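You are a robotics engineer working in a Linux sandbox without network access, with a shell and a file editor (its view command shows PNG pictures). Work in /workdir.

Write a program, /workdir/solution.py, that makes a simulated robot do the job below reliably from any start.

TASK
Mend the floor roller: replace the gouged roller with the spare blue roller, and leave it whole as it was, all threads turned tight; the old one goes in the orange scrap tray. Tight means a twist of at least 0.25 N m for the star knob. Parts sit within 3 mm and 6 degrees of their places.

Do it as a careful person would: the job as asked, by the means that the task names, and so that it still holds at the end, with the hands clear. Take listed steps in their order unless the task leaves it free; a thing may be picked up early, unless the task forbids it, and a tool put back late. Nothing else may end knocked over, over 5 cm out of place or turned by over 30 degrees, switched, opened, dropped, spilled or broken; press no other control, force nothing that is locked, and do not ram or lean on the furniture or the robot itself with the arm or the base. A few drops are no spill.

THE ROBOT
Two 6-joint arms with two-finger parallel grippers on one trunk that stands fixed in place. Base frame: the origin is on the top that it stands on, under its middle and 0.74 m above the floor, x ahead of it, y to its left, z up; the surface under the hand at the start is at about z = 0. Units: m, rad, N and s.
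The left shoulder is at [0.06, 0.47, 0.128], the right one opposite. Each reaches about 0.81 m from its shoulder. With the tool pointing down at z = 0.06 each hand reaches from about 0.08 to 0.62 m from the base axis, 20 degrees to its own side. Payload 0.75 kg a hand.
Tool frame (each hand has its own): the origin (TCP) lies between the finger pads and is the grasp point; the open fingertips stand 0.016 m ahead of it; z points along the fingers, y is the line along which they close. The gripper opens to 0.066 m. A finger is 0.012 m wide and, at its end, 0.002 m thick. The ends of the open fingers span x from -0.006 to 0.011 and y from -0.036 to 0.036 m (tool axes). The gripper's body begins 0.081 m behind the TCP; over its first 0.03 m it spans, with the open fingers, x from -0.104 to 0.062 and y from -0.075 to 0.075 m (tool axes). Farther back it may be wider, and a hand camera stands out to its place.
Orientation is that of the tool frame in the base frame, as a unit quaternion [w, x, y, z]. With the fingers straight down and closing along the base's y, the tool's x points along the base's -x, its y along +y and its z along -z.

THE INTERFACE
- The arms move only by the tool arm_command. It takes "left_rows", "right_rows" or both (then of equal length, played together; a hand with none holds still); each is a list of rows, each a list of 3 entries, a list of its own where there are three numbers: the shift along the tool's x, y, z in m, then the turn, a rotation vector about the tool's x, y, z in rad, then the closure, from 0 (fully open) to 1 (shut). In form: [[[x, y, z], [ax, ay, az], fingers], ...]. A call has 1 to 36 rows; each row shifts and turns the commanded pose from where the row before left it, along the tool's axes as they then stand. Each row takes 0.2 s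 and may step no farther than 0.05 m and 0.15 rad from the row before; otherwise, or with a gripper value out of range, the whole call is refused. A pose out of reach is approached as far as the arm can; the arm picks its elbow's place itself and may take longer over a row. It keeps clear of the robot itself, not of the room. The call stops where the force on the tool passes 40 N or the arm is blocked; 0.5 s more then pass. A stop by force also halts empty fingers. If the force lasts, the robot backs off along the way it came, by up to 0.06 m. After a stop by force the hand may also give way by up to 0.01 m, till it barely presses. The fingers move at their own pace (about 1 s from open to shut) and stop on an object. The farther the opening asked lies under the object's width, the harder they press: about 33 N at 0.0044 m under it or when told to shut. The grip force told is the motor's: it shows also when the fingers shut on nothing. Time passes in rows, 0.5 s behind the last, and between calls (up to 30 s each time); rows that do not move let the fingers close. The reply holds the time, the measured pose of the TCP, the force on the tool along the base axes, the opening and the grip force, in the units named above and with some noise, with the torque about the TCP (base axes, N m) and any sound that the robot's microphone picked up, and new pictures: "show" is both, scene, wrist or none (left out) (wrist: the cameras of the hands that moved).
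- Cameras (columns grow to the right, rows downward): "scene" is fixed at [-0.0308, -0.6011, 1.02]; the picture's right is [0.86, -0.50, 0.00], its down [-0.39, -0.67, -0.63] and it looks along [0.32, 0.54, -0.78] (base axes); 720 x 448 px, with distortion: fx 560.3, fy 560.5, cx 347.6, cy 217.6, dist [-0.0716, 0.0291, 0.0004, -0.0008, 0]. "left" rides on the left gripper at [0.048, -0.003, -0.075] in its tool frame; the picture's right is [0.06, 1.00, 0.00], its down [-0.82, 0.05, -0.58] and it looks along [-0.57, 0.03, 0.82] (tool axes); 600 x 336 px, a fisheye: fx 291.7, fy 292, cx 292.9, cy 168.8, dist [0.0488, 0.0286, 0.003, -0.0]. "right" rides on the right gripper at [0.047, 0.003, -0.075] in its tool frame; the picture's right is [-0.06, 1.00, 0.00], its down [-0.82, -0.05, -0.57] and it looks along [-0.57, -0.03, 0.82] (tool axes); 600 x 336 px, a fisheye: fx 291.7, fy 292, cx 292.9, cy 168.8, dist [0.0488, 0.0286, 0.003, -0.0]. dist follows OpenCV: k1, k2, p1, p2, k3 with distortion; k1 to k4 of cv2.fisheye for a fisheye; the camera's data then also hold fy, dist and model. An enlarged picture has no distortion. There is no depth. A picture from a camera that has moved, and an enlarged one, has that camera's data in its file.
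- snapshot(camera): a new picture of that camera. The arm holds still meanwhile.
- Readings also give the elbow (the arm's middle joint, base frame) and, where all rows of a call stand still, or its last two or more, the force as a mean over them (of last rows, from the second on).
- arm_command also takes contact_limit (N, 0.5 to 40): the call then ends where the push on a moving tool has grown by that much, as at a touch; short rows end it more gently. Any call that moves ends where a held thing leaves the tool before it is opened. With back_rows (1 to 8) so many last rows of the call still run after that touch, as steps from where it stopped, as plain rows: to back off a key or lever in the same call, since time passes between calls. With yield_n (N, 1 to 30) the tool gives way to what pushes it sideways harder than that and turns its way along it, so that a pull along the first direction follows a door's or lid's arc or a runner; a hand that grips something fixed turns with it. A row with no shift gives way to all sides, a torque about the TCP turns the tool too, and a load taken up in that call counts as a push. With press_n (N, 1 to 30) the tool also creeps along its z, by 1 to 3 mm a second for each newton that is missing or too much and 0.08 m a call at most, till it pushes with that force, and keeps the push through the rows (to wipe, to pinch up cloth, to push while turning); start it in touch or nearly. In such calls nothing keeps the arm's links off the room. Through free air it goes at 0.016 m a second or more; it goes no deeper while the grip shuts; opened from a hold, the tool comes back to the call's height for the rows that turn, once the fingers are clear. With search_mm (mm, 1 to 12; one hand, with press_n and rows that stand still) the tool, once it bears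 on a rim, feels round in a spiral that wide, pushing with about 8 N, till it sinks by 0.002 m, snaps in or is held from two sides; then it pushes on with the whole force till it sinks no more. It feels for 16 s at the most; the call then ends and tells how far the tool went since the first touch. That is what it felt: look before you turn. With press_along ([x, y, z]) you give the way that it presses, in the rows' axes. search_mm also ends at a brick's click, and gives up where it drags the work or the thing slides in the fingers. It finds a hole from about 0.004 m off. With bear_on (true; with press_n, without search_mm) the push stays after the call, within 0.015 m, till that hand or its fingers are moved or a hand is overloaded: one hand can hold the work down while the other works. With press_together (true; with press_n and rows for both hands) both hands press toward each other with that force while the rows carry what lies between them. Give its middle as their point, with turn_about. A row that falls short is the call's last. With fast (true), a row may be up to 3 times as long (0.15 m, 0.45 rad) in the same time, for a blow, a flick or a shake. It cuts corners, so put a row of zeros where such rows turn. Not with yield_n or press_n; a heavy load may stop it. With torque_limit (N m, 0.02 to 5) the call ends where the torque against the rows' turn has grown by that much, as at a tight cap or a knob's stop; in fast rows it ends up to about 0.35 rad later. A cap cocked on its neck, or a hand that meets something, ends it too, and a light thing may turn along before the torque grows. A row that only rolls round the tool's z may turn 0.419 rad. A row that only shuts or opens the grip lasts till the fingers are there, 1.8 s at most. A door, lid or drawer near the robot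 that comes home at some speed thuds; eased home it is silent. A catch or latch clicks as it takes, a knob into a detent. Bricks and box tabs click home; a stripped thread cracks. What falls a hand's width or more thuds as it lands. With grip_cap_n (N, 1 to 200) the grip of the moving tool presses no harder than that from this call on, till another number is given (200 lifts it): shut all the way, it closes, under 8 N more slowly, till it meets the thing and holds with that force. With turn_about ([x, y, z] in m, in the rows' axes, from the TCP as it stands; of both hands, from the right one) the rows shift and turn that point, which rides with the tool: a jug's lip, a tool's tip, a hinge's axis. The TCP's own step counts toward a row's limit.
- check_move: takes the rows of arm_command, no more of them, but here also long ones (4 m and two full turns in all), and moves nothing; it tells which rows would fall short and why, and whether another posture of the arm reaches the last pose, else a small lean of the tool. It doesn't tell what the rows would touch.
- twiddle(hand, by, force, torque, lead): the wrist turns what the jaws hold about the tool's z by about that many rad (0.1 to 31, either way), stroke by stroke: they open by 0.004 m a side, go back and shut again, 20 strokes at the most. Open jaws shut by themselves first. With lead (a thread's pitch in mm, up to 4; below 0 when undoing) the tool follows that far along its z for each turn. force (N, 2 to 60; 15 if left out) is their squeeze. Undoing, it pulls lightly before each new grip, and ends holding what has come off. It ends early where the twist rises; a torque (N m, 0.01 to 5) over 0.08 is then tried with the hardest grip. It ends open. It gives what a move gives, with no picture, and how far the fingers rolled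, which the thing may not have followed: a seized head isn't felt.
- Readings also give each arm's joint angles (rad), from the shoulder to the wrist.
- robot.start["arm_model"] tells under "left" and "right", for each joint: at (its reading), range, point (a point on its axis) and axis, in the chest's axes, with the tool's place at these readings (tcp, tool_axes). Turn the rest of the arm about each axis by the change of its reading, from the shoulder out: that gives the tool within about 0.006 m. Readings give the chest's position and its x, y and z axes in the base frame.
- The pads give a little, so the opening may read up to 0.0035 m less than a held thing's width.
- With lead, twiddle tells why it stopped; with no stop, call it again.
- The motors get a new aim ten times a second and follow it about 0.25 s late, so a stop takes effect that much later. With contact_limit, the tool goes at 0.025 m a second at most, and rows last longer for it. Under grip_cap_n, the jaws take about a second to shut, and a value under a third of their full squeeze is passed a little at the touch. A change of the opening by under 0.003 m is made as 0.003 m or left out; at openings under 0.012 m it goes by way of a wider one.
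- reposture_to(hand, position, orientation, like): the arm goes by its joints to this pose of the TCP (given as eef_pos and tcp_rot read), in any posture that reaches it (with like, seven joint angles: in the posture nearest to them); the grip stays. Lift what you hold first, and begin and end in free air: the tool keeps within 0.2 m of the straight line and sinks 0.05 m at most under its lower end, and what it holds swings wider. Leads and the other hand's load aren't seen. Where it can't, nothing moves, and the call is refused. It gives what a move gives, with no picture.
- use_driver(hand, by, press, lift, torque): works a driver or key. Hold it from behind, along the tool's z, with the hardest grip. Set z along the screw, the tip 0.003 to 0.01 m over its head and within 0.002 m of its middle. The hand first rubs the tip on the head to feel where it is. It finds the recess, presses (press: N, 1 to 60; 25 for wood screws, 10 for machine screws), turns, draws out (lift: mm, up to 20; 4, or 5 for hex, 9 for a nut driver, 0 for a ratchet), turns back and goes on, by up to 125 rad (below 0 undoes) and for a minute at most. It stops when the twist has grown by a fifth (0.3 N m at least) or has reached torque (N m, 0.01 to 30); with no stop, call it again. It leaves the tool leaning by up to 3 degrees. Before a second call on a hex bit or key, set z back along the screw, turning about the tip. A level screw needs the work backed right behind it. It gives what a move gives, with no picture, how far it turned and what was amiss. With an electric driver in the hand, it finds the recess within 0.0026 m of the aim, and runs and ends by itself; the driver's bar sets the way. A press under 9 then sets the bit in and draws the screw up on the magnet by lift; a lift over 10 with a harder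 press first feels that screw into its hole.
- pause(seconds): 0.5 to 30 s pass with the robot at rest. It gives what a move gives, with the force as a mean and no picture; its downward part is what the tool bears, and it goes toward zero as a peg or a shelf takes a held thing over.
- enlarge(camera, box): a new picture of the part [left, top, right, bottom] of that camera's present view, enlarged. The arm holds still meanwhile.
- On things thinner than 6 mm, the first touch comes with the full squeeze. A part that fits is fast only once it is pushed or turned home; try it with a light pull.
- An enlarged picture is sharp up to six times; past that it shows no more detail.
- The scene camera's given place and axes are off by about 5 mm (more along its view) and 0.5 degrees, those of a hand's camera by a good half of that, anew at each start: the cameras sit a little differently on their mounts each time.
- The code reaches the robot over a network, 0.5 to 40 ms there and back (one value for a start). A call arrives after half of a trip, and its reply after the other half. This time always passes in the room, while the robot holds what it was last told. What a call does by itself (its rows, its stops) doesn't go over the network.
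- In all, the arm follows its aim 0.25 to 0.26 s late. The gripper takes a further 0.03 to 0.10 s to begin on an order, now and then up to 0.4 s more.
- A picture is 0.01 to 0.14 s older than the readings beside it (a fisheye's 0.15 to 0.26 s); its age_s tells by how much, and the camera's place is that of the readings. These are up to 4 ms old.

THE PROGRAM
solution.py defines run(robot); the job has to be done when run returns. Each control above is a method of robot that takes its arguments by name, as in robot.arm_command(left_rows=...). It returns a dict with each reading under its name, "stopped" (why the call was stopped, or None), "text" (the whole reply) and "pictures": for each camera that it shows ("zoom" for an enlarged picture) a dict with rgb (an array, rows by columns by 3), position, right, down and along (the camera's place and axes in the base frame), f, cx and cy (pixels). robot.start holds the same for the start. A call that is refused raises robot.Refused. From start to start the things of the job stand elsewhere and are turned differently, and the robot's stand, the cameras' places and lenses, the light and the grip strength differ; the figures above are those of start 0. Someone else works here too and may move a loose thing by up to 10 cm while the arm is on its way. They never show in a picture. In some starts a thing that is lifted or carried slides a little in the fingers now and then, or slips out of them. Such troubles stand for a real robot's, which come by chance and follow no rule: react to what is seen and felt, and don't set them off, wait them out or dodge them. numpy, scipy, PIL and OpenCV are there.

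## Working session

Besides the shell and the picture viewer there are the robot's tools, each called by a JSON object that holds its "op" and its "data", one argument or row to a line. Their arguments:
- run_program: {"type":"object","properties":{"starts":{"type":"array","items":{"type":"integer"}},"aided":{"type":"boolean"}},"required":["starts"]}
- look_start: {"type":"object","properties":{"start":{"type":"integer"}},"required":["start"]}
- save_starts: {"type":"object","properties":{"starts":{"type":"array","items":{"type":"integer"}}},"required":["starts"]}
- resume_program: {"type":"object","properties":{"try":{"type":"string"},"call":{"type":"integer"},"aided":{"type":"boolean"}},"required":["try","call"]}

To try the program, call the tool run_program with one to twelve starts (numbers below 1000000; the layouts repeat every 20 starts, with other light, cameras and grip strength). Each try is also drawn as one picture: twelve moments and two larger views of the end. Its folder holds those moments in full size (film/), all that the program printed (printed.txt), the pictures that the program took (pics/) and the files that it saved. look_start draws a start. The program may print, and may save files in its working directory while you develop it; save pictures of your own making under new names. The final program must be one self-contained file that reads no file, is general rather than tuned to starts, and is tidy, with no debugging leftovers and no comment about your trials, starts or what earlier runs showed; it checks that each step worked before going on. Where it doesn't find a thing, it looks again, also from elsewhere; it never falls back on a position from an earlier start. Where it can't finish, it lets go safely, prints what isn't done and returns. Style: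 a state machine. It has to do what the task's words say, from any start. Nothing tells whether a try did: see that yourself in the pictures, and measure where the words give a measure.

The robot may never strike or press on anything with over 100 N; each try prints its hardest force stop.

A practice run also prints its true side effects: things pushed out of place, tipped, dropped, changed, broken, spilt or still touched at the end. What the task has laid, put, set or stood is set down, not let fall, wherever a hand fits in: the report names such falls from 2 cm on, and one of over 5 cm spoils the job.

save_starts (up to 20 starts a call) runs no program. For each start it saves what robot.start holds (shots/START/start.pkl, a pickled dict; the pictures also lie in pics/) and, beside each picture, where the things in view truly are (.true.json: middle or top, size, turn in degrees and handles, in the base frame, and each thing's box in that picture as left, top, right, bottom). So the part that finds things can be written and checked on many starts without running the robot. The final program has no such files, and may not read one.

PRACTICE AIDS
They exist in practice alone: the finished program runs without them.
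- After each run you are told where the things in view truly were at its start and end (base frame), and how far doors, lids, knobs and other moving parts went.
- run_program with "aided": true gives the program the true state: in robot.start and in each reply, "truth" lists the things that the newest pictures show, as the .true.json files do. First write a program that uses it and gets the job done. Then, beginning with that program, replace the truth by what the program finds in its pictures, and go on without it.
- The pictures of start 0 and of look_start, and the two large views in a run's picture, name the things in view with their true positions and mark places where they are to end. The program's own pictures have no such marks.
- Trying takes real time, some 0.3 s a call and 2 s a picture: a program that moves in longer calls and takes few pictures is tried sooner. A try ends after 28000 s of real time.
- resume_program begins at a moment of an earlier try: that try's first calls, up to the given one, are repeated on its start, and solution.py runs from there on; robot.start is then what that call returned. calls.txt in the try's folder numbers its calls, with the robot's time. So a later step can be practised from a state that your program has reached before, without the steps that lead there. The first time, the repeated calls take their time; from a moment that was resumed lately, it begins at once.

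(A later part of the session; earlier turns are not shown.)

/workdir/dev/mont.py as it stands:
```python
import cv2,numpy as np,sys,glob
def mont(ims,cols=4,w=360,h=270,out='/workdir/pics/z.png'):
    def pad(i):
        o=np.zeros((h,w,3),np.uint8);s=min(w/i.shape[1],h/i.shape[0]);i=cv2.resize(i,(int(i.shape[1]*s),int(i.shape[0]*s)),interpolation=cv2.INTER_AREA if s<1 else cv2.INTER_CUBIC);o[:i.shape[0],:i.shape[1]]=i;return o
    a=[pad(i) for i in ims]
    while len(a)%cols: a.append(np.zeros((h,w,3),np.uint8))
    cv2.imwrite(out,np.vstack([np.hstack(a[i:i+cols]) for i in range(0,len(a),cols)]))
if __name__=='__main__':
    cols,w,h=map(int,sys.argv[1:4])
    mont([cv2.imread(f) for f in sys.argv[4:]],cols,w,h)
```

```bash
cd /workdir && cat src/g_parts.py src/d_shapes.py && cat src/i_place.py
```

```text
# ---------------------------------------------------------------- the loose parts

def grasp_pose(heading, tilt, tool_point, part_point):
    """The tool's pose in a part's frame, with a point of the tool on a point of the part."""
    return pose(part_point, tool_axes(heading * DEG, tilt * DEG)) @ pose(-np.asarray(tool_point, float))


def turns(count):
    return [placed(0, 0, 0, 2 * math.pi * k / count) for k in range(count)]


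@dataclasses.dataclass(eq=False)
class Kind:
    """A sort of part as it lies and is taken one way; its frame is level, on what bears it."""
    shape: list
    height: float
    outline: tuple        # seen from above, as `footprint` takes it
    width: float          # between the fingers
    opening: float        # of the fingers on their way to it
    standoff: float       # the hand's height over its grasp while it looks at it
    grasps: list          # poses of the tool to take it by
    turns: list           # frames, in its own, that give the same body
    leeway: float = 0.0   # how far the hand's heading may be from the handle's while the part is on the axle
    rims: tuple = ()      # heights at which it may catch on its way down the axle
    peek: float = 0.0     # how far past the axle it is held for a look at that, which it would hide
    tipped: float = 0.0   # the angle by which it has fallen over
    then: 'Kind' = None   # how one that has fallen over is put down next
    penalty: float = 0.0  # what it costs to take it this way

    @property
    def middle(self):
        return np.array([(self.outline[0] + self.outline[1]) / 2, 0, self.height / 2])

    @property
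    def radius(self):
        return math.hypot((self.outline[1] - self.outline[0]) / 2 + self.outline[3], self.outline[2])

    @property
    def material(self):
        return 'blue' if self.shape is ROLLER else 'grey'

    def corners(self):
        return np.vstack([solid.corners for solid in self.shape])

    def lie(self):
        """The pose of the shape in the frame."""
        turned = pose(rotation=spin((0, self.tipped * DEG, 0)))
        x, _, z = carry(turned, self.corners).T
        return shifted(turned, (-(x.min() + x.max()) / 2, 0, -z.min())) if self.tipped else turned

    @property
    def righted(self):
        """The kind as which it is put down, with that kind's frame in this one's."""
        then = self.then or self
        return then, self.lie @ inverse(then.lie)


def fallen(then, tipped, count, pinch, depth):
    """A part that has fallen over. The hand takes it leaning one way, and sets it down leaning the other way."""
    kind = dataclasses.replace(then, tipped=tipped, then=then, turns=turns(count), standoff=0.06,
                               opening=min(then.width + 0.016, OPEN), rims=())
    x, y, z = carry(kind.lie, kind.corners).max(axis=0)
    kind.outline, kind.height = (-x, x, y, 0), z
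    half = (tipped - then.tipped) / 2
    kind.grasps = [grasp_pose(heading, tilt - 8, (0.0035, 0, depth), carry(kind.lie, (0, 0, pinch)))
                   for heading, tilt in ((0, -half), (180, half))]
    return kind


KNOB_GRASP = grasp_pose(180, -22, (0, 0, 0), (0, 0, 0.0228))
ROLLERS = Kind(ROLLER, 0.058, (0, 0, 0, 0.025), 0.05, OPEN, 0.07,
               [grasp_pose(0, 50, (0.003, 0, 0.008), (0, 0, 0.045))], turns(36), 31 * DEG, (STUD_TOP, POST_TOP))
SPACERS = Kind(SPACER, 0.008, (0, 0, 0, 0.019), 0.038, 0.046, 0.045,
               [grasp_pose(180, -20, (0.0055, 0, 0.016), (0, 0, 0.0023))], turns(36), 21 * DEG, (STUD_TOP, POST_TOP))
PLATES = Kind(PLATE, 0.008, (-0.016, 0.058, 0.016, 0), 0.032, 0.046, 0.055,
              [grasp_pose(0, 30, (-0.0011, 0, 0.016), (0.02, 0, 0.0015))],
              [np.eye(4), placed(PIN_X, 0, 0, math.pi)], 5 * DEG, (STUD_TOP, PIN_TOP), 0.05)
PLATES_FROM_ABOVE = dataclasses.replace(PLATES, then=PLATES, penalty=6.0, grasps=[
    grasp_pose(0, tilt, (x, 0, 0.016), (0.02, 0, 0.0015)) for tilt, x in ((-30, 0.0086), (-10, 0.0086), (10, -0.0011))])
KNOBS = Kind(KNOB, 0.028, (0, 0, 0, 0.02), 0.038, 0.05, 0.045, [KNOB_GRASP], turns(36), math.pi, (THREAD_TOP,))
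KNOBS_ON_EDGE = fallen(KNOBS, 90, 1, 0.021, 0.01)
LYING_ROLLERS = fallen(ROLLERS, 90, 2, 0.043, 0.008)
ROLLERS_BY_ENDS = dataclasses.replace(LYING_ROLLERS, width=0.058, then=None, penalty=6.0, grasps=[
    grasp_pose(90, tilt, (0.003, 0, 0.006), (0, 0, 0.034)) for tilt in (-30, -10, 10, 30)])
KINDS = [ROLLERS, LYING_ROLLERS, ROLLERS_BY_ENDS, SPACERS, PLATES, PLATES_FROM_ABOVE,
         KNOBS, fallen(KNOBS, 54, 1, 0.021, 0.01), KNOBS_ON_EDGE, fallen(KNOBS_ON_EDGE, 180, 12, 0.019, 0.013)]


@dataclasses.dataclass(eq=False)
class Part:
    name: str
    kind: Kind
    seat: float                 # the height of its underside on the axle
    where: str = 'axle'         # or 'table', 'tray', 'hand', 'unknown'
    frame: np.ndarray = None    # on the axle in the jig's axes, else in the base frame
    doubt: float = 0.012        # how far it may be from that frame
    handler: Arm = None         # the arm that put it there

    @property
    def kinds(self):
        """The ways it can lie, the upright one first."""
        return [kind for kind in KINDS if kind.shape is self.kind.shape]


# ---------------------------------------------------------------- the shapes of the work (m)

def knob_ring(z, inset=0.0):
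    a = np.linspace(0, 2 * math.pi, 48, endpoint=False)
    radius = 0.0188 + 0.0012 * np.cos(6 * a) - inset
    return np.column_stack([radius * np.cos(a), radius * np.sin(a), np.full(48, z)])


def lying(points, z):
    """Turns an upright cylinder so that it lies along x at height z."""
    return points[:, ::-1] + [0, 0, z]


def moved(shape, frame, seen=True):
    """A copy of a shape at another place; one that is not seen only hides."""
    return [Solid(carry(frame, s.corners), s.look if seen else None, s.creases) if isinstance(s, Solid)
            else Mark(carry(frame, s.corners), s.look if seen else None) for s in shape]


PIN_X, BOARD_TOP, POST_TOP, PIN_TOP, STUD_TOP = 0.042, 0.0116, 0.211, 0.221, 0.230
THREAD_TOP = 0.2267    # the knob's underside where its thread begins to bite
TRAY, TRAY_FLOOR, TRAY_RIM = (-0.075, 0.075, 0.06, 0.0), 0.004, 0.03

# Loose parts have their origin under the middle of the hole that takes the axle.
ROLLER = [Solid(cylinder(0.025, 0, 0.058, 0.002), 'blue'), Mark(ring(0.0068, 0.058, count=24), 'dark')]
SPACER = [Solid(cylinder(0.019, 0, 0.008, 0.0005), 'bright'), Mark(ring(0.0068, 0.008, count=24), 'any')]
PLATE = [Solid(block((-0.016, 0.058), (-0.016, 0.016), (0, 0.008)), 'any', True),
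         Mark(ring(0.0046, 0.008, 0.0, count=24), 'any'), Mark(ring(0.0046, 0.008, PIN_X, count=24), 'any')]
KNOB = [Solid(np.vstack([knob_ring(0.0114, 0.0027), knob_ring(0.0141), knob_ring(0.0253), knob_ring(0.028, 0.0027)]),
              'any'),
        Solid(cylinder(0.0097, 0, 0.014, count=24), 'any')]

# The roller's frame in its wooden jig: origin on the table under the axle, x along the handle.
FRAME = [Solid(block((-0.045, 0.2), (-0.05, 0.05), (0, BOARD_TOP)), 'bright', True),
         Solid(block((-0.028, 0.05), (-0.029, 0.029), (0.011, 0.019))),
         Solid(block((0.038, 0.075), (-0.03, 0.03), (0.011, 0.052))),
         Solid(block((0.1597, 0.1803), (-0.029, 0.029), (0.011, 0.104))),
         Solid(block((0.16, 0.18), (0.0115, 0.03), (0.011, 0.1284)), 'bright', True),
         Solid(block((0.16, 0.18), (-0.03, -0.0115), (0.011, 0.1284)), 'bright', True),
         Solid(lying(cylinder(0.011, 0.05, 0.22, count=24), 0.115), 'any'),
         Solid(lying(cylinder(0.018, 0.2, 0.315, count=16), 0.115)),
         Solid(block((0.034, 0.0577), (-0.0157, 0.0157), (0.012, POST_TOP)), 'any', True),
         Solid(cylinder(0.004, 0.21, PIN_TOP, 0.001, PIN_X, 24), 'any'),
         Solid(cylinder(0.006, 0.02, POST_TOP, 0.001, count=24), 'any'),
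         Solid(cylinder(0.004, 0.209, STUD_TOP, 0.001, count=24), 'any'),
         Solid(cylinder(0.025, 0.02, 0.078, 0.002), 'blue'),
         Solid(cylinder(0.019, 0.078, 0.086, 0.0005), 'bright')]


def finger_shape(opening):
    """The two fingers in the tool's axes: the pointed ends, and the thick roots that only hide."""
    end = np.vstack([block((0.0086, -0.0011), (0, 0.0027), (0.016,)),
                     block((0.0196, -0.0213), (0.0056, 0.0276), (-0.04,))])
    root = np.array([[x, y, z] for y in (0.003, 0.05)
                     for x, z in ((0.023, -0.03), (0.032, -0.045), (0.032, -0.07), (-0.03, -0.07), (-0.019, -0.035))])
    return [Solid((corners + [0, opening / 2, 0]) * [1, side, 1], look)
            for side in (1, -1) for corners, look in ((end, 'any'), (root, None))]


# ---------------------------------------------------------------- what is known of the workplace

# Outlines and heights, in the jig's frame, of its board, the axle with its rollers, the post and the handle.
JIG_BLOCKS = [((-0.045, 0.2, 0.05, 0), BOARD_TOP), ((0, 0, 0, 0.025), 0.23), ((0.03, 0.06, 0.02, 0), 0.225),
              ((0.035, 0.315, 0.03, 0), 0.135)]
MAST_BLOCKS = [((0, 0, 0, 0.05), 0.09), ((-0.03, -0.005, 0, 0.025), 0.17), ((-0.1, -0.035, 0, 0.025), 0.39)]
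TRAY_WALLS = [((0.07, 0.075, 0.06, 0), 0), ((0.07, 0.075, 0.06, 0), 180), ((0.055, 0.06, 0.075, 0), 90),
              ((0.055, 0.06, 0.075, 0), 270)]
ARM_BASE = (-0.1, 0.0, 0, 0.09), 0.15
JIG_EXTENT = np.vstack([block((-0.045, 0.2), (-0.05, 0.05), (0,)),
                        block((-0.025, 0.058), (-0.025, 0.025), (STUD_TOP,))])
FOUND = 0.4    # the least share of an outline that lies on edges where the thing is truly there


class Workplace:
    """The arms, the parts and the table, with the looks that keep the knowledge of them up to date."""

    def __init__(self, robot):
        self.robot = robot
        self.arms = [Arm(robot, 'left'), Arm(robot, 'right')]
        self.calibration = Calibration(self.arms)
        self.knob = Part('star knob', KNOBS, 0.219)
        self.plate = Part('side plate', PLATES, POST_TOP)
        self.roller = Part('outer roller', ROLLERS, 0.152)
        self.spacer = Part('spacer', SPACERS, 0.144)
        self.gouged = Part('gouged roller', ROLLERS, 0.086)
        self.spare = Part('spare roller', ROLLERS, 0.086, 'unknown')
        self.parts = [self.knob, self.plate, self.roller, self.spacer, self.gouged, self.spare]
        for part in self.parts:
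            part.frame = placed(0, 0, part.seat)
        self.tray = None
        self.jig_found = False
        self.foreign = np.full(GRID.shape[:2], TALL)
        self.bare = np.zeros(GRID.shape[:2], bool)

    @property
    def jig(self):
        return self.calibration.jig

    def other(self, arm):
        return self.arms[arm is self.arms[0]]

    def absolute(self, where, frame):
        """Frames on the axle are kept in the jig's axes, all others in the base frame."""
        return self.jig @ frame if where == 'axle' else frame

    def spot(self, part):
        return self.absolute(part.where, part.frame)

    def blocks(self, without=()):
        """Outline, frame and height of each known thing on the table."""
        out = [(outline, np.eye(4), top) for outline, top in MAST_BLOCKS]
        out += [(ARM_BASE[0], pose(arm.chain.shoulder), ARM_BASE[1]) for arm in self.arms]
        if self.jig_found and 'axle' not in without:
            out += [(outline, self.jig, top) for outline, top in JIG_BLOCKS]
            out += [(KNOBS.outline, self.jig, self.knob.frame[2, 3] + KNOBS.height)] * (self.knob.where == 'axle')
        if self.tray is not None:
            out.append((TRAY, self.tray, 0.006))
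            out += [(outline, self.tray @ placed(0, 0, 0, yaw * DEG), TRAY_RIM) for outline, yaw in TRAY_WALLS]
        return out + [(part.kind.outline, part.frame, part.kind.height + 0.004) for part in self.parts
                      if part.where in ('table', 'tray') and part not in without]

    def taken(self, margin):
        return np.any([footprint(outline, frame, margin) for outline, frame, _ in self.blocks()], axis=0)

    def ground(self, place):
        """What bears a thing at a place, and at what height."""
        if footprint(TRAY, self.tray, 0.0, place):
            return 'tray', TRAY_FLOOR
        return 'table', BOARD_TOP * footprint(JIG_BLOCKS[0][0], self.jig, 0.0, place)

    def obstacles(self, without=(), foreign=True, overhangs=False):
        """The known things and the `foreign` ones; with `overhangs`, also the room that large ones may lean into."""
        heights = np.where(OUTSKIRTS, 0.4, self.foreign) * foreign
        if overhangs:
            large = cv2.morphologyEx((self.foreign > 0.2).astype(np.uint8), cv2.MORPH_OPEN, np.ones((9, 9), np.uint8))
            heights = np.maximum(heights, TALL * (CELL * cv2.distanceTransform(1 - large, cv2.DIST_L2, 5) < 0.13))
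        for outline, frame, top in self.blocks(without):
            heights = np.maximum(heights, footprint(outline, frame, CELL / 2) * top)
        return Obstacles(heights)

    def vacant(self):
        """The cells on which a lost part could lie."""
        fixed = [footprint(outline, frame, 0.008) for outline, frame, _ in self.blocks(['axle', *self.parts])
                 if frame is not self.tray]
        return ~np.any(fixed + [OUTSKIRTS], axis=0)

    def neighbours(self, place, margin):
        """The loose parts that are thought to be at a place or within a margin of it."""
        return [part for part in self.parts
                if part.where in ('table', 'tray') and footprint(part.kind.outline, part.frame, margin, place)]

    def chart(self, views):
        """Notes where the table is bare, and the heights of what is none of the known things."""
        self.bare |= bare_table(views)
        self.foreign = np.minimum(self.foreign, relief(views)) * ~self.taken(0.03)

    # ------------------------------------------------------------ pictures

    def covers(self, arm, load=True):
        """What rides with a hand's camera and may hide things from it."""
        back = inverse(arm.mount)
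        out = [(finger_shape(arm.opening), back, 1 * MM)]
        if arm.load and load:
            out.append((arm.load.kind.shape, back @ arm.hold @ arm.load.kind.lie, 1.5 * MM))
        return out

    def overview(self, arm=None):
        """A wide picture from a hand, or else from the scene camera."""
        name = arm.name if arm else 'scene'
        view = View(self.robot.snapshot(camera=name)['pictures'][name])
        plain = MIDDLE & self.bare if self.bare.any() else MIDDLE
        if not arm:
            return Overview(view, lambda: view.told, plain)
        q = arm.q.copy()
        return Overview(view, lambda: arm.chain.forward(q + arm.errors[:6]) @ arm.mount, plain,
                        [(shape, frame, 4 * MM) for shape, frame, _ in self.covers(arm)])

    def close_up(self, arm, points, margin=25):
        pixels = arm.lens.project(carry(inverse(arm.camera), points))
        low = np.clip(pixels.min(axis=0) - margin, 0, arm.lens.size - 60)
        high = np.clip(pixels.max(axis=0) + margin, low + 60, arm.lens.size)
        return View(self.robot.enlarge(camera=arm.name, box=[int(v) for v in (*low, *high)])['pictures']['zoom'])

    def assembly(self, without=None):
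        """The roller's frame with the parts that are on its axle."""
        return FRAME + [solid for part in self.parts if part.where == 'axle' and part is not without
                        for solid in moved(part.kind.shape, part.frame, part is not self.knob)]

    # ------------------------------------------------------------ looks

    def sight_fingers(self, arm):
        """Finds where the camera sits on its hand."""
        shape = finger_shape(arm.opening)
        tips = np.vstack([shape[0].corners[:4], shape[2].corners[:4], [-0.015, 0, -0.02]])
        view = self.close_up(arm, carry(arm.tool, tips))
        frame, covariance = self.calibration.expect(lambda: inverse(arm.mount))
        fit = locate(view, shape, frame, 2 * covariance + spread(0.3 * MM, 0.05 * DEG))
        if fit.score > FOUND:
            self.calibration.update(arm, lambda: inverse(arm.mount), fit, spread(0.2 * MM, 0.1 * DEG))
        return fit.score > FOUND

    def tray_in_place(self, arm):
        tray = find_tray([self.overview(arm)], 0.15)
        return tray is not None and np.linalg.norm(tray[:2, 3] - self.tray[:2, 3]) < 0.025

    def stands_in_tray(self, arm, part):
        view, round_it = self.overview(arm), carry(part.frame, ring(part.kind.radius + 0.01, 0))
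        return view.shows('orange', round_it).sum() > view.shows('bare', round_it).sum()

    def fit_jig(self, arm, view, without=None):
        """Seeks the jig where it is expected, and then leaning about its top, which a fit may match alone."""
        shape, covers = self.assembly(without), self.covers(arm)
        frame, covariance = self.calibration.expect(lambda: inverse(arm.camera) @ self.jig)
        fit = locate(view, shape, frame, 2 * covariance + spread(1 * MM, 0.2 * DEG), covers)
        if fit.score < 0.7:
            other = locate(view, shape, fit.frame, spread(3 * MM, 3 * DEG, (0, 0, 0.2)), covers)
            return other if other.score > fit.score + 0.04 else fit
        return fit

    def adopt_jig(self, arm, fit):
        self.calibration.update(arm, lambda: inverse(arm.camera) @ self.jig, fit,
                                spread(0.15 * MM, 0.05 * DEG, (0, 0, 0.2)))

    def sight_jig(self, arm, without=None):
        """Renews the arm's calibration by the jig, and tells whether that shows."""
        self.calibration.age(arm)
        fit = self.fit_jig(arm, self.close_up(arm, carry(self.jig, JIG_EXTENT), 12), without)
        if fit.score > FOUND:
            self.adopt_jig(arm, fit)
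        return fit.score > FOUND

    def discover_jig(self, arm, place):
        """Looks for the jig near a place, whichever way its handle points."""
        self.calibration.place[:2] = place
        view, best = self.close_up(arm, carry(placed(*place), block((-0.2, 0.2), (-0.2, 0.2), (0,)))), (Fit(None), 0.0)
        for yaw in sorted(np.arange(-175, 180, 25) * DEG, key=abs):
            self.calibration.place[3] = yaw
            best = max(best, (self.fit_jig(arm, view), yaw), key=lambda pair: pair[0].score)
            if best[0].score > 0.55:
                break
        self.jig_found = best[0].score > 0.45
        if self.jig_found:
            self.calibration.place[3] = best[1]
            self.adopt_jig(arm, best[0])

    def picture_of(self, arm, kind, frame, doubt):
        return self.close_up(arm, np.vstack([shift + carry(frame @ kind.lie, kind.corners)
                                             for shift in block((-2, 2), (-2, 2), (0,)) * doubt]))

    def fit_part(self, arm, view, part, kind, frame, covariance):
        """The score and the frame of the best fit of a part that is expected to lie as `kind`, near `frame`."""
        back, own = inverse(arm.camera), adjoint(inverse(kind.lie))
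        others = self.covers(arm, part is not arm.load) + [(self.assembly(part), back @ self.jig, -0.3 * MM)]
        rolls, slack = ((0, -20, 20), 7 * DEG) if part is self.knob else ((0,), 1e-4)
        prior, covariance = back @ frame @ kind.lie, own @ covariance @ own.T + spread(0, (0, 0, slack))
        fit = max((locate(view, kind.shape, prior @ placed(0, 0, 0, roll * DEG), covariance, others)
                   for roll in rolls), key=SCORE)
        unroll = placed(0, 0, 0, -yaw_of(inverse(prior) @ fit.frame) * (kind.shape is not PLATE))
        return fit.score, arm.camera @ fit.frame @ unroll @ inverse(kind.lie)

    def fit_resting(self, arm, view, part, kind, frame, doubt):
        """The same for a part that rests on the table or in the tray."""
        yaw = min(3 * DEG + 15 * doubt, 12 * DEG) * (kind.shape is PLATE or kind.tipped > 0)
        lean = 2 * DEG if kind.tipped else 0.7 * DEG
        covariance = spread([doubt, doubt, 0.5 * MM + 0.3 * doubt], [lean, lean, yaw])
        score, found = self.fit_part(arm, view, part, kind, frame, covariance)
        return score, placed(*found[:3, 3], yaw_of(found))

    def sight_resting(self, arm, part):
        """Renews the frame of a part on the table or in the tray, and tells whether it is there."""
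        view = self.picture_of(arm, part.kind, part.frame, part.doubt)
        score, frame = self.fit_resting(arm, view, part, part.kind, part.frame, part.doubt)
        if score > FOUND:
            part.frame, part.doubt = frame, 0.002
        return score > FOUND

    def coloured_like(self, wide, part, kind, frame):
        """Tells whether a wide picture shows the part's material inside its outline."""
        inner = (carry(frame @ kind.lie, kind.corners) + carry(frame, kind.middle)) / 2
        return wide.shows(kind.material, inner).mean() > (0.3 if part is self.gouged else 0.6)

    def marked_like(self, arm, view, part, frame):
        """Tells whether a roller's side is as marked, or as clean, as that of this part."""
        side = np.vstack([ring(0.025, z) for z in np.linspace(0.01, 0.05, 9)])
        frame = inverse(arm.camera) @ frame
        side = side[np.sum(unit(inverse(frame)[:3, 3] - side) * unit(side * [1, 1, 0]), axis=1) > 0.2]
        if len(side) < 30:
            return True
        red, _, blue = view.sample(view.project(carry(frame, side))).T
        clean = np.mean(blue - red > 0.2)
        return clean < 0.93 if part is self.gouged else clean > 0.75

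    def sight_stray(self, arm, part, place):
        """Tells whether a lost part is near a place, lying any way, and notes how."""
        vacant, upright, wide = self.vacant(), part.kinds[0], self.overview(arm)
        near = np.linalg.norm(GRID - place, axis=-1) < 0.04
        places = find_loose([wide], upright, self.obstacles(foreign=False), vacant & near)
        if not places:
            return False
        middle = placed(*places[0], self.ground(places[0])[1])
        view = self.picture_of(arm, upright, middle, 0.018)

        def rate(kind, frame, doubt):
            score, frame = self.fit_resting(arm, view, part, kind, frame, doubt)
            centre = carry(frame, kind.middle)[:2]
            score *= vacant[cell_of(centre)] and self.coloured_like(wide, part, kind, frame)
            score -= sum(1 if (other.kind.shape, other.kind.tipped) == (kind.shape, kind.tipped) else 0.25
                         for other in self.neighbours(centre, 0.008))
            return score - ((frame[2, 3] - self.ground(centre)[1]) / 0.025) ** 2, frame, kind

        fits = []
        for kind in (kind for kind in part.kinds if not kind.penalty):
            count = 1 if len(kind.turns) > 2 else 12
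            fits += [rate(kind, middle @ turn @ pose(-kind.middle * [1, 1, 0]), 0.01)
                     for turn in turns(count)[:math.ceil(count / len(kind.turns))]]
        fits = [rate(kind, frame, 0.003) for _, frame, kind in sorted(fits, key=FIRST)[-4:]]
        score, frame, kind = max(fits, key=FIRST)
        if score < FOUND or kind.shape is ROLLER and not self.marked_like(arm, view, part, frame @ kind.lie):
            return False
        centre = carry(frame, kind.middle)[:2]
        for pushed in self.neighbours(centre, 0.015):
            pushed.doubt = 0.02
            if not self.sight_resting(arm, pushed) or pushed in self.neighbours(centre, 0.015):
                pushed.where = 'unknown'
        part.where, part.kind, part.frame, part.doubt = self.ground(frame[:2, 3])[0], kind, frame, 0.006
        self.chart([wide])
        return True

    def fit_on_axle(self, arm, part, frame, lean=DEG):
        """The score and the frame, in the jig's axes, of the best fit of a part that is on the axle near `frame`."""
        frame, shift = self.jig @ frame, 1 * MM + 0.012 * (lean - DEG)
        covariance = spread([shift, shift, shift + MM * (part is self.knob)],
                            [lean, lean, lean * (part is self.plate) + 1e-4])
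        view = self.picture_of(arm, part.kind, frame, shift * 2)
        score, found = self.fit_part(arm, view, part, part.kind, frame, covariance)
        return score, inverse(self.jig) @ found

    def sight_seated(self, arm, part):
        """The place in the jig's axes of a part on the axle, or None."""
        score, found = self.fit_on_axle(arm, part, part.frame)
        return found[:3, 3] if score > FOUND else None

    def sight_caught(self, arm, part):
        """Tells whether a lost part is on the axle, down on its seat or caught askew higher up, and notes how."""
        part.kind, yaw = part.kinds[0], yaw_of(part.frame) * (part.where == 'axle')
        wide, fits = self.overview(arm), []
        for height in (part.seat,) + part.kind.rims:
            frame = placed(0, 0, height, yaw)
            score, found = self.fit_on_axle(arm, part, frame, DEG if height == part.seat else 12 * DEG)
            if (score > FOUND and np.linalg.norm(found[:2, 3]) < 0.012
                    and self.coloured_like(wide, part, part.kind, self.jig @ found)):
                fits.append((score + 0.1, frame) if height == part.seat and part is not self.knob else (score, found))
        if fits:
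            part.where, part.frame = 'axle', max(fits, key=FIRST)[1]
        return bool(fits)

    def sight_load(self, arm):
        """Renews how the part in the hand lies between the fingers, and tells whether it shows there."""
        kind, frame = arm.load.kind, arm.tool @ arm.hold
        pinch = carry(inverse(arm.hold), (0, 0, 0.012))
        covariance = spread([3 * MM, 0.7 * MM, 3 * MM], [0.7 * DEG, 4 * DEG, DEG * (kind is PLATES)], pinch)
        score, found = self.fit_part(arm, self.picture_of(arm, kind, frame, 3 * MM), arm.load, kind, frame, covariance)
        if score > FOUND:
            arm.hold = inverse(arm.tool) @ found
        return score > FOUND
```

```bash
cd /workdir && sed -n 255,330p runs/037_start330/calls.txt | tr '\n' ';' | cut -c1-2500; echo; ls runs/037_start330/pics/*.png | xargs -n1 basename | tr '\n' ' '
```

```text
255 521.7 s reposture_to;256 529.6 s arm_command;257 530.8 s arm_command;258 530.8 s snapshot;259 531.9 s reposture_to;260 535.5 s arm_command;261 535.5 s snapshot;262 536.4 s reposture_to;263 539.0 s arm_command;264 539.0 s snapshot;265 539.9 s reposture_to;266 543.1 s arm_command;267 543.2 s snapshot;268 544.0 s reposture_to;269 547.2 s arm_command;270 547.3 s snapshot;271 549.3 s reposture_to;272 552.5 s arm_command;273 552.5 s snapshot;274 553.6 s reposture_to;275 555.4 s arm_command;276 555.5 s snapshot;277 555.7 s enlarge;278 559.2 s reposture_to;279 562.6 s arm_command;280 562.7 s enlarge;281 565.3 s arm_command;282 566.5 s arm_command;283 568.1 s arm_command;284 570.5 s arm_command;285 571.3 s reposture_to;286 576.9 s arm_command;287 577.0 s enlarge;288 578.4 s arm_command;289 579.7 s arm_command;290 580.7 s arm_command;291 582.0 s arm_command;292 584.2 s arm_command;293 584.2 s enlarge;294 585.6 s reposture_to;295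 593.5 s arm_command;296 594.9 s arm_command;297 594.9 s enlarge;298 597.0 s arm_command;299 598.2 s arm_command;300 599.3 s arm_command;301 601.9 s arm_command;302 602.7 s reposture_to;303 608.1 s arm_command;304 608.2 s enlarge;305 609.6 s arm_command;306 610.9 s arm_command;307 612.1 s arm_command;308 613.9 s arm_command;309 613.9 s enlarge;310 615.2 s reposture_to;311 622.9 s arm_command;312 623.0 s enlarge;313 625.2 s arm_command;314 626.4 s arm_command;315 627.8 s arm_command;316 631.4 s arm_command;317 632.1 s reposture_to;318 636.2 s arm_command;319 636.3 s snapshot;320 637.2 s reposture_to;321 639.1 s arm_command;322 639.1 s enlarge;323 640.6 s arm_command;324 642.0 s arm_command;325 643.0 s arm_command;326 644.3 s arm_command;327 646.5 s arm_command;328 646.5 s enlarge;329 646.8 s snapshot;330 647.9 s reposture_to;

000_left.png 000_right.png 000_scene.png 003_scene.png 008_right.png 012_right.png 013_zoom.png 016_zoom.png 017_zoom.png 018_zoom.png 028_left.png 032_left.png 033_zoom.png 036_zoom.png 037_zoom.png 042_zoom.png 043_zoom.png 105_zoom.png 112_zoom.png 116_zoom.png 127_zoom.png 128_left.png 129_zoom.png 130_zoom.png 131_zoom.png 134_left.png 135_scene.png 138_left.png 142_left.png 145_left.png 148_left.png 152_left.png 155_left.png 158_left.png 161_left.png 165_left.png 168_left.png 175_right.png 178_right.png 182_right.png 185_right.png 189_right.png 190_zoom.png 193_right.png 197_right.png 201_zoom.png 202_right.png 203_zoom.png 204_zoom.png 205_zoom.png 210_right.png 211_scene.png 215_right.png 216_zoom.png 221_right.png 225_right.png 230_right.png 233_right.png 236_right.png 239_right.png 244_right.png 245_zoom.png 249_right.png 258_left.png 261_left.png 265_left.png 268_left.png 271_left.png 272_zoom.png 275_left.png 278_left.png 279_zoom.png 284_zoom.png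 285_left.png 286_zoom.png 287_zoom.png 288_zoom.png 291_left.png 292_scene.png 295_left.png 299_left.png 302_left.png 306_left.png 309_left.png 312_left.png 315_left.png 318_left.png 319_zoom.png 322_zoom.png 330_zoom.png 336_zoom.png 340_zoom.png 348_zoom.png 353_zoom.png 356_zoom.png 364_left.png 367_zoom.png 373_zoom.png 374_left.png 382_zoom.png 390_zoom.png 391_zoom.png 405_zoom.png 406_zoom.png 414_zoom.png 421_zoom.png 422_zoom.png 435_zoom.png 436_zoom.png 440_zoom.png 447_zoom.png 448_zoom.png 457_zoom.png 458_zoom.png 464_left.png 465_scene.png 468_left.png 475_zoom.png 476_left.png 477_zoom.png 478_zoom.png 479_zoom.png 482_left.png 483_scene.png 487_left.png 494_zoom.png 495_left.png 496_zoom.png 497_zoom.png 498_zoom.png 501_left.png 502_scene.png 506_left.png 513_zoom.png 514_left.png 515_zoom.png 516_zoom.png 517_zoom.png 520_left.png 521_scene.png 525_left.png 528_left.png 529_zoom.png 533_left.png 534_scene.png 537_left.png 
```

```bash
cd /workdir && P=runs/037_start330/pics && python3 dev/mont.py 4 400 300 $P/116_zoom.png $P/127_zoom.png $P/128_left.png $P/129_zoom.png $P/134_left.png $P/135_scene.png $P/272_zoom.png $P/279_zoom.png $P/284_zoom.png $P/286_zoom.png $P/319_zoom.png $P/322_zoom.png $P/457_zoom.png $P/458_zoom.png $P/476_left.png $P/477_zoom.png
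```

```text
(no output)
```

View /workdir/pics/z.png

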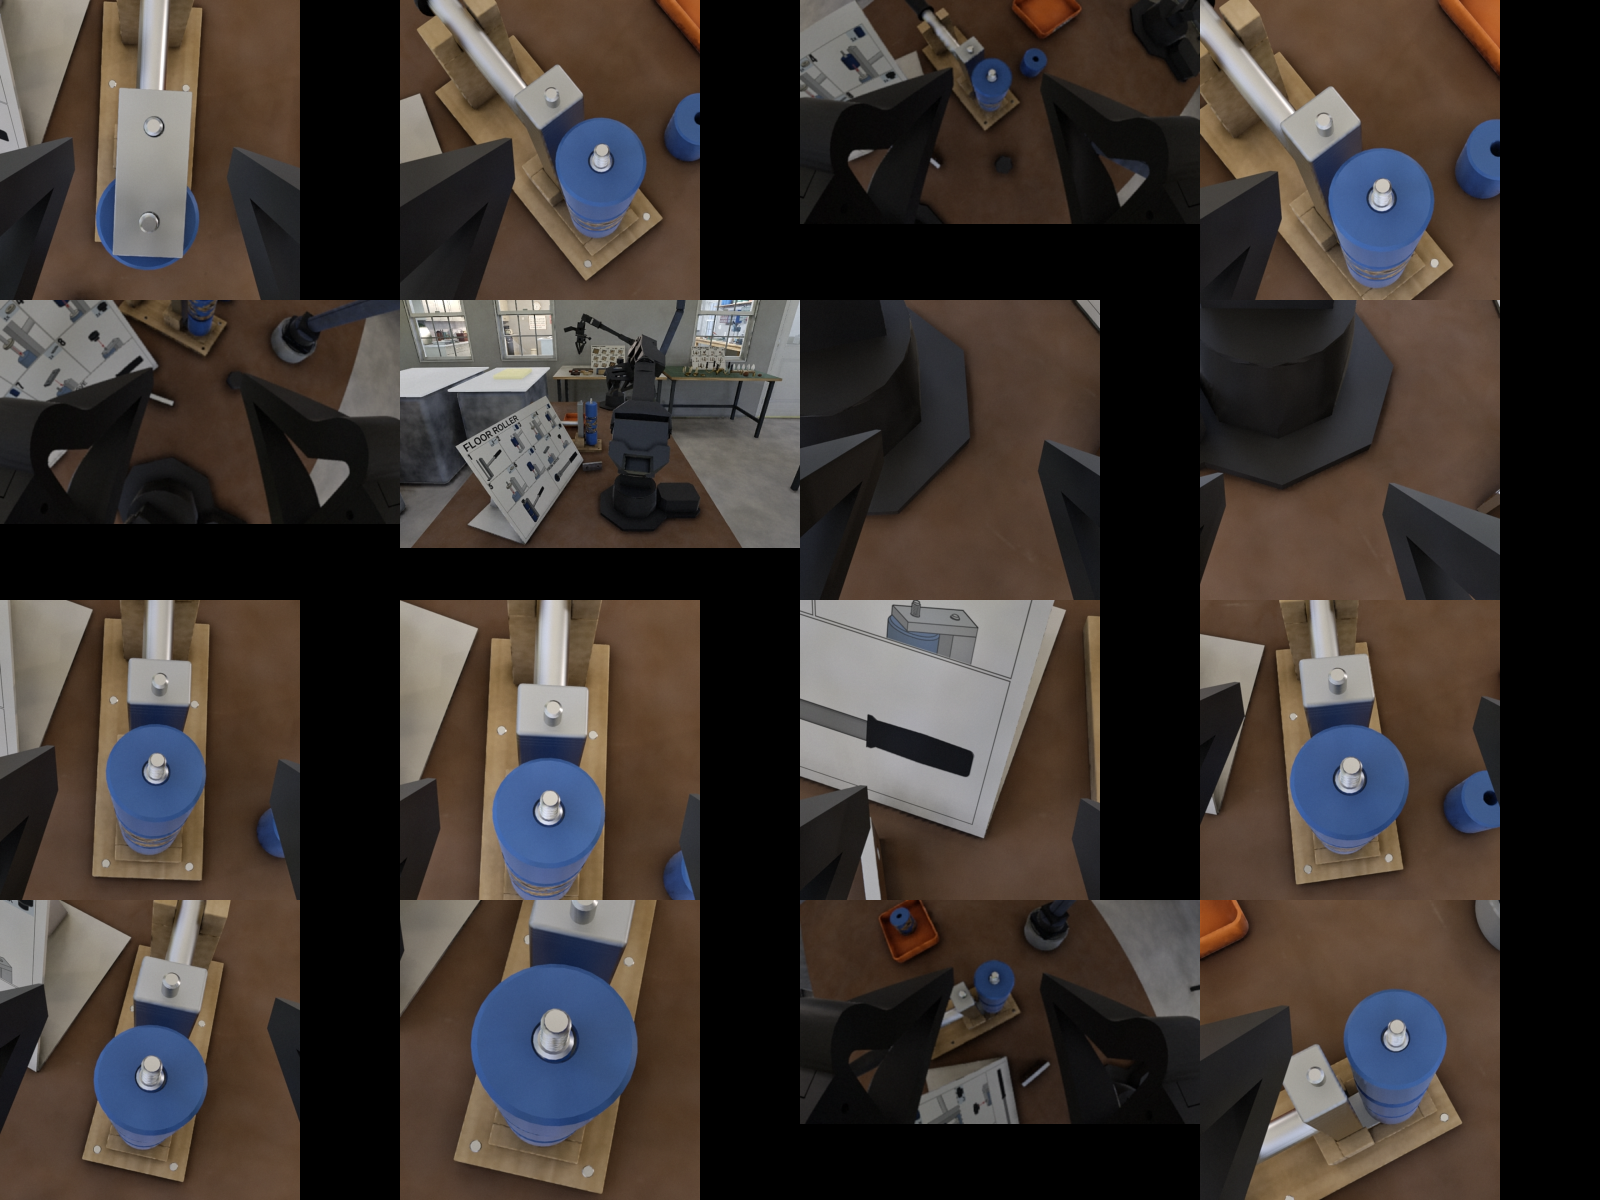

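```bash
cd /workdir && ls runs/037_start332/pics/*.png | xargs -n1 basename | tr '\n' ' '; echo; ls runs/037_start332/film; cat dev/debug.py | head -150
```

```text
000_left.png 000_right.png 000_scene.png 003_scene.png 008_right.png 012_right.png 013_zoom.png 016_zoom.png 017_zoom.png 018_zoom.png 028_left.png 032_left.png 033_zoom.png 036_zoom.png 037_zoom.png 042_zoom.png 043_zoom.png 106_zoom.png 113_zoom.png 117_zoom.png 125_zoom.png 131_zoom.png 138_zoom.png 147_zoom.png 152_zoom.png 159_zoom.png 167_zoom.png 173_zoom.png 177_zoom.png 184_left.png 188_zoom.png 193_zoom.png 194_left.png 202_zoom.png 210_zoom.png 211_zoom.png 224_zoom.png 225_zoom.png 232_zoom.png 239_zoom.png 240_zoom.png 254_zoom.png 255_zoom.png 259_zoom.png 271_zoom.png 272_zoom.png 285_zoom.png 286_zoom.png 290_zoom.png 297_zoom.png 298_zoom.png 308_zoom.png 309_zoom.png 312_zoom.png 320_zoom.png 321_zoom.png 328_zoom.png 335_zoom.png 343_zoom.png 351_zoom.png 362_zoom.png 373_zoom.png 383_zoom.png 409_zoom.png 410_zoom.png 
00_0s.png
01_21s.png
02_65s.png
03_89s.png
04_112s.png
05_164s.png
06_209s.png
07_303s.png
08_375s.png
09_469s.png
10_644s.png
11_708s.png


# ---- development hooks
import pickle as _pickle, time as _time
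_LIMIT=3000;_T0=_time.time();_LOG=open('log.txt','w',buffering=1);_N=[0];_TRUTH={};_CALLS=[0];_INJECT=[];_QUIET=[]
np.set_printoptions(suppress=True,linewidth=220,precision=4)
def log(*a): print('[%d]'%_CALLS[0],*a,file=_LOG)
_print=print
def print(*a,**k):
    if not k and str(a[0]).startswith('Setback'): return
    _print(*a,**k)
class _Spy:
    def __init__(s,r): s._r=r;s.start=r.start;s.Refused=r.Refused
    def __getattr__(s,k):
        f=getattr(s._r,k)
        def g(**kw):
            _CALLS[0]+=1
            if _time.time()-_T0>_LIMIT or _CALLS[0]>1500: raise RuntimeError('dev watchdog')
            cut=None
            if k=='arm_command' and _INJECT:
                key=next(x for x in kw if x.endswith('_rows'));rows=kw[key];cut=int(_INJECT.pop()*(len(rows)-3))
                kw[key]=rows[:cut]+[[a,b,max(0,1-(_JOB[0].arm.opening+0.012)/OPEN)] for a,b,c in rows[cut:cut+4]]
            r=f(**kw)
            if cut is not None: r=dict(r);r['stopped']='injected drop at row %d of %d'%(cut,len(rows))
            if 'truth' in r and _JOB and _JOB[0].moves and _JOB[0].part.where=='unknown':
                n={'side plate':'side plate bar','outer roller':'blue roller','spacer':'nylon spacer','spare roller':'spare blue roller'}.get(_JOB[0].part.name,_JOB[0].part.name)
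                for t in r['truth']:
                    if t['name']==n and not (abs(t['centre'][2]-(0.049 if 'roller' in n else 0.082))<0.002 and t['tilt']<3): log('   TRUTH',{a:b for a,b in t.items() if a not in ('box','handles')})
            if 'truth' in r: _TRUTH.update({(t['name'],round(t['centre'][2],2) if t['name'] in ('blue roller','spacer') else 0):t for t in r['truth']})
            extra=[l for l in r['text'].split('\n') if not l.startswith(('left_','right_','chest','t:','left joints','right joints')) and 'times; it has' not in l]
            if extra or r['stopped']: log('   reply',k,r.get('t'),r['stopped'],extra)
            return r
        return g
def _draw(view,items,gamma=0.7):
    im=np.ascontiguousarray((255*(view.rgb[:,:,::-1]/255.)**gamma).astype(np.uint8))
    for shape,frame,others in items:
        o=Outline(view,shape,frame,others)
        if len(o.points)==0: continue
        px,n,_=o.lay(frame);off,st=o.match(px,n,1.2)
        for p,d,s in zip(px,off,st):
            cv2.circle(im,tuple(int(round(v*16)) for v in p),16,(0,255,0) if abs(d)<1.2 and s>0.4 else (0,0,255),-1,cv2.LINE_AA,4)
    return im
_locate=locate
def locate(view,shape,prior,covariance,others=(),**kw):
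    f=_locate(view,shape,prior,covariance,others,**kw);_N[0]+=1
    if _QUIET and covariance[0,0]+covariance[1,1]+covariance[2,2]>1e-4: return f
    name=next((k for k,v in globals().items() if v is shape),'fingers' if len(shape)==4 else 'jig')
    d=difference(prior,f.frame)
    log('   fit',_N[0],name,'score %.2f n %d'%(f.score,f.count),'moved',(d[:3]*1e3).round(1),(d[3:]/DEG).round(1))
    im=_draw(view,[(shape,f.frame,others)]);cv2.putText(im,'%d c%d %s %.2f'%(_N[0],_CALLS[0],name,f.score),(5,20),0,0.7,(0,255,255),2)
    cv2.imwrite('fit%03d.jpg'%_N[0],im,[1,85])
    return f
def rep(a,tag='',target=None,point=(0,0,0)):
    T=a.tool;s=''
    if target is not None: s='miss %s %s'%(((carry(T,point)-carry(target,point))*1e3).round(1),(spin_vector(T[:3,:3]@target[:3,:3].T)/DEG).round(1))
    log(tag,a.name,'t',a.reply['t'],'tcp',(T[:3,3]*1e3).round(1),s,'lead',((a.aim-a.q)*1e3).round(0),'F',a.force,'M',a.moment,'w %.1f g %.0f'%(a.opening*1e3,a.squeeze))
_play=Arm.play
def _p(a,aims,rest=0,**o):
    r=_play(a,aims,rest,**o)
    last=[x for x in aims if not np.isscalar(x)]
    import sys;f=sys._getframe(1)
    while f and not isinstance(f.f_locals.get('self'),Job): f=f.f_back
    T=a.tool;W=getattr(a,'_want',None);s=''
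    if W is not None and last:
        W=a.chain.forward(W+a.offsets);s='miss %s %s'%(((T[:3,3]-W[:3,3])*1e3).round(1),(spin_vector(T[:3,:3]@W[:3,:3].T)/DEG).round(1))
    if a.load and _JOB: s+=' held %s'%((inverse(_JOB[0].site.jig)@T@a.hold)[:3,3]*1e3).round(1)
    log(' ',f.f_code.co_name if f else '',a.name[0],len(aims),'t %.0f'%a.reply['t'],(T[:3,3]*1e3).round(0),s,'lead',((a.aim-a.q)*1e3).round(0),'F',a.force.round(0),'Mz',a.moment[2],'t6 %.2f'%(-a.moment@T[:3,2]),'w %.1f g %.0f'%(a.opening*1e3,a.squeeze))
    return r
Arm.play=_p
_FL=open('fric.txt','w',buffering=1)
_learn=Friction.learn
def _l(f,q,way,laden,lead):
    import sys;a=sys._getframe(1).f_locals['self']
    print(f.chain.side,int(laden),_CALLS[0],len(sys._getframe(1).f_locals['postures']),*q.round(4),*way.astype(int),*(lead*1e3).round(2),*((lead-f.lead(q,way,laden))*1e3).round(2),*((a.q-a._want)*1e3).round(2),file=_FL)
    _learn(f,q,way,laden,lead)
Friction.learn=_l
_gis=Arm.get_in_step
def _g(a):
    q,t,l=a.q.copy(),a.reply['t'],a.aim-a.q;was=a.in_step;_gis(a)
    log('   sync',was,'dt %.1f'%(a.reply['t']-t),'moved',((a.q-q)*1e3).round(0),a.reply['stopped'])
Arm.get_in_step=_g
_upd=Calibration.update
def _u(c,arm,predict,fit,floor):
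    frame,sl=c.slopes(predict);s=difference(frame,fit.frame)
    log('   chi2 %.0f'%(s@np.linalg.solve(sl@c.covariance@sl.T+np.linalg.inv(fit.information+np.eye(6))+floor,s)));_upd(c,arm,predict,fit,floor)
Calibration.update=_u
_drive=Arm.drive
def _d(a,postures,rest=0,**o):
    a._want=([x for x in postures if not np.isscalar(x)] or [None])[-1]
    return _drive(a,postures,rest,**o)
Arm.drive=_d
_JOB=[];_KINDS={'R':ROLLERS,'S':SPACERS,'P':PLATES,'K':KNOBS,**{'k%d'%i:k for i,k in zip((0,1,2,4,5,6,7,8),[k for k in KINDS if not k.penalty]) if k.tipped},'ends':ROLLERS_BY_ENDS,'pfa':PLATES_FROM_ABOVE}
class _P(_pickle.Pickler):
    def persistent_id(s,o):
        if isinstance(o,_Spy): return 'robot'
        if isinstance(o,Kind): return next(k for k,v in _KINDS.items() if v is o)
        if isinstance(o,View): return 'lens'+next(a.name for a in _JOB[0].site.arms if a.lens is o)
        if isinstance(o,type) and globals().get(o.__name__) is o and o.__name__[0].isupper(): return 'cls'+o.__name__
        if isinstance(o,dict) and 'text' in o and 't' in o: return 'reply'
def _dump(job,name):
    import io,zlib;b=io.BytesIO()
    lens={a.name:{k:v for k,v in vars(a.lens).items() if k not in ('rgb','log')} for a in job.site.arms}
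    _P(b).dump(job);_pickle.dump((name,_CALLS[0],_N[0],lens,zlib.compress(b.getvalue())),open('s%03d_%s.pkl'%(_CALLS[0],name),'wb'))
def _load(blob,robot):
    import io,zlib
    name,_CALLS[0],_N[0],lens,z=_pickle.loads(blob)
    class U(_pickle.Unpickler):
        def persistent_load(s,k):
            if k=='robot': return robot
            if k=='reply': return robot.start
            if k.startswith('cls'): return globals()[k[3:]]
            if k.startswith('lens'): v=View.__new__(View);vars(v).update(lens[k[4:]]);return v
            return _KINDS[k]
    job=U(io.BytesIO(zlib.decompress(z))).load();vars(job).setdefault('failed',[]);return job,name
def _wrap(name):
    f=getattr(Job,name)
    def g(job):
        if name in ('check','search_axle','plan','bring','find','grasp','thread_on','screw','recover','search','start_thread','tighten'):
            try: _dump(job,name)
            except Exception as e: log('dump failed',repr(e))
        if _time.time()-_T0>_LIMIT: raise RuntimeError('dev watchdog')
        log('==',name,*([job.part.name,'->',job.goal] if job.moves else []),job.arm.name,'t %.0f'%max(a.reply.get('t',0) for a in job.site.arms),'cpu %.0f'%_time.process_time())
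        if _STOP and _STOP(job,name): print('dev stop at',name);return None
        if name in ('bring','check_tray') and _DROP and _DROP(job): _INJECT.append(_RNG.random())
        try: r=f(job)
        except Exception as e: log('   !!',repr(e));raise
        if name in ('survey',): log('   jig',job.site.calibration.place,'tray',job.site.tray[:2,3],'spare',job.site.spare.frame[:2,3],'err',[(a.errors[:6]/DEG).round(1) for a in job.site.arms])
        if name=='plan' and job.moves: log('   take',job.part.frame[:3,3],'%.0f'%(yaw_of(job.part.frame)/DEG),'put',job.target[:3,3],'%.0f'%(yaw_of(job.target)/DEG),job.arm.name,'tipped',job.part.kind.tipped,'ends'*(job.part.kind is ROLLERS_BY_ENDS))
        if job.arm.load and name in ('bring','grasp'): d=difference(inverse(job.part.kind.grasps[0]),job.arm.hold);log('   hold',(d[:3]*1e3).round(1),(d[3:]/DEG).round(1))
        return r
    g.__name__=name;setattr(Job,name,g)
for _n in 'begin survey search plan find grasp lift bring set_down thread_on release check unscrew start_thread screw tighten recover finish give_up search_axle search_tray check_tray'.split():
    if hasattr(Job,_n): _wrap(_n)
_seated=Workplace.fit_on_axle
def _ss(site,arm,part,*a,**k):
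    sc,r=_seated(site,arm,part,*a,**k)
    log('   seated',part.name,'%.2f'%sc,(r[:3,3]*1e3).round(1),'tilt',(r[:2,2]/DEG).round(1),'yaw %.0f'%(yaw_of(r)/DEG))
    return sc,r
Workplace.fit_on_axle=_ss
_DROP=globals().get('_DROP');_RNG=np.random.default_rng()
_stray=Workplace.sight_stray
def _st(site,arm,part,place):
    _dump(_JOB[0],'stray');_QUIET.append(1)
    try: r=_stray(site,arm,part,place)
    finally: _QUIET.pop()
    log('   stray at',place,r,*([part.frame[:3,3],'%.0f'%(yaw_of(part.frame)/DEG),'tipped',part.kind.tipped] if r else []));return r
Workplace.sight_stray=_st
_ml=Workplace.marked_like
def _m(site,arm,view,part,frame):
    side=np.vstack([ring(0.025,z) for z in np.linspace(0.01,0.05,9)]);f=inverse(arm.camera)@frame
```

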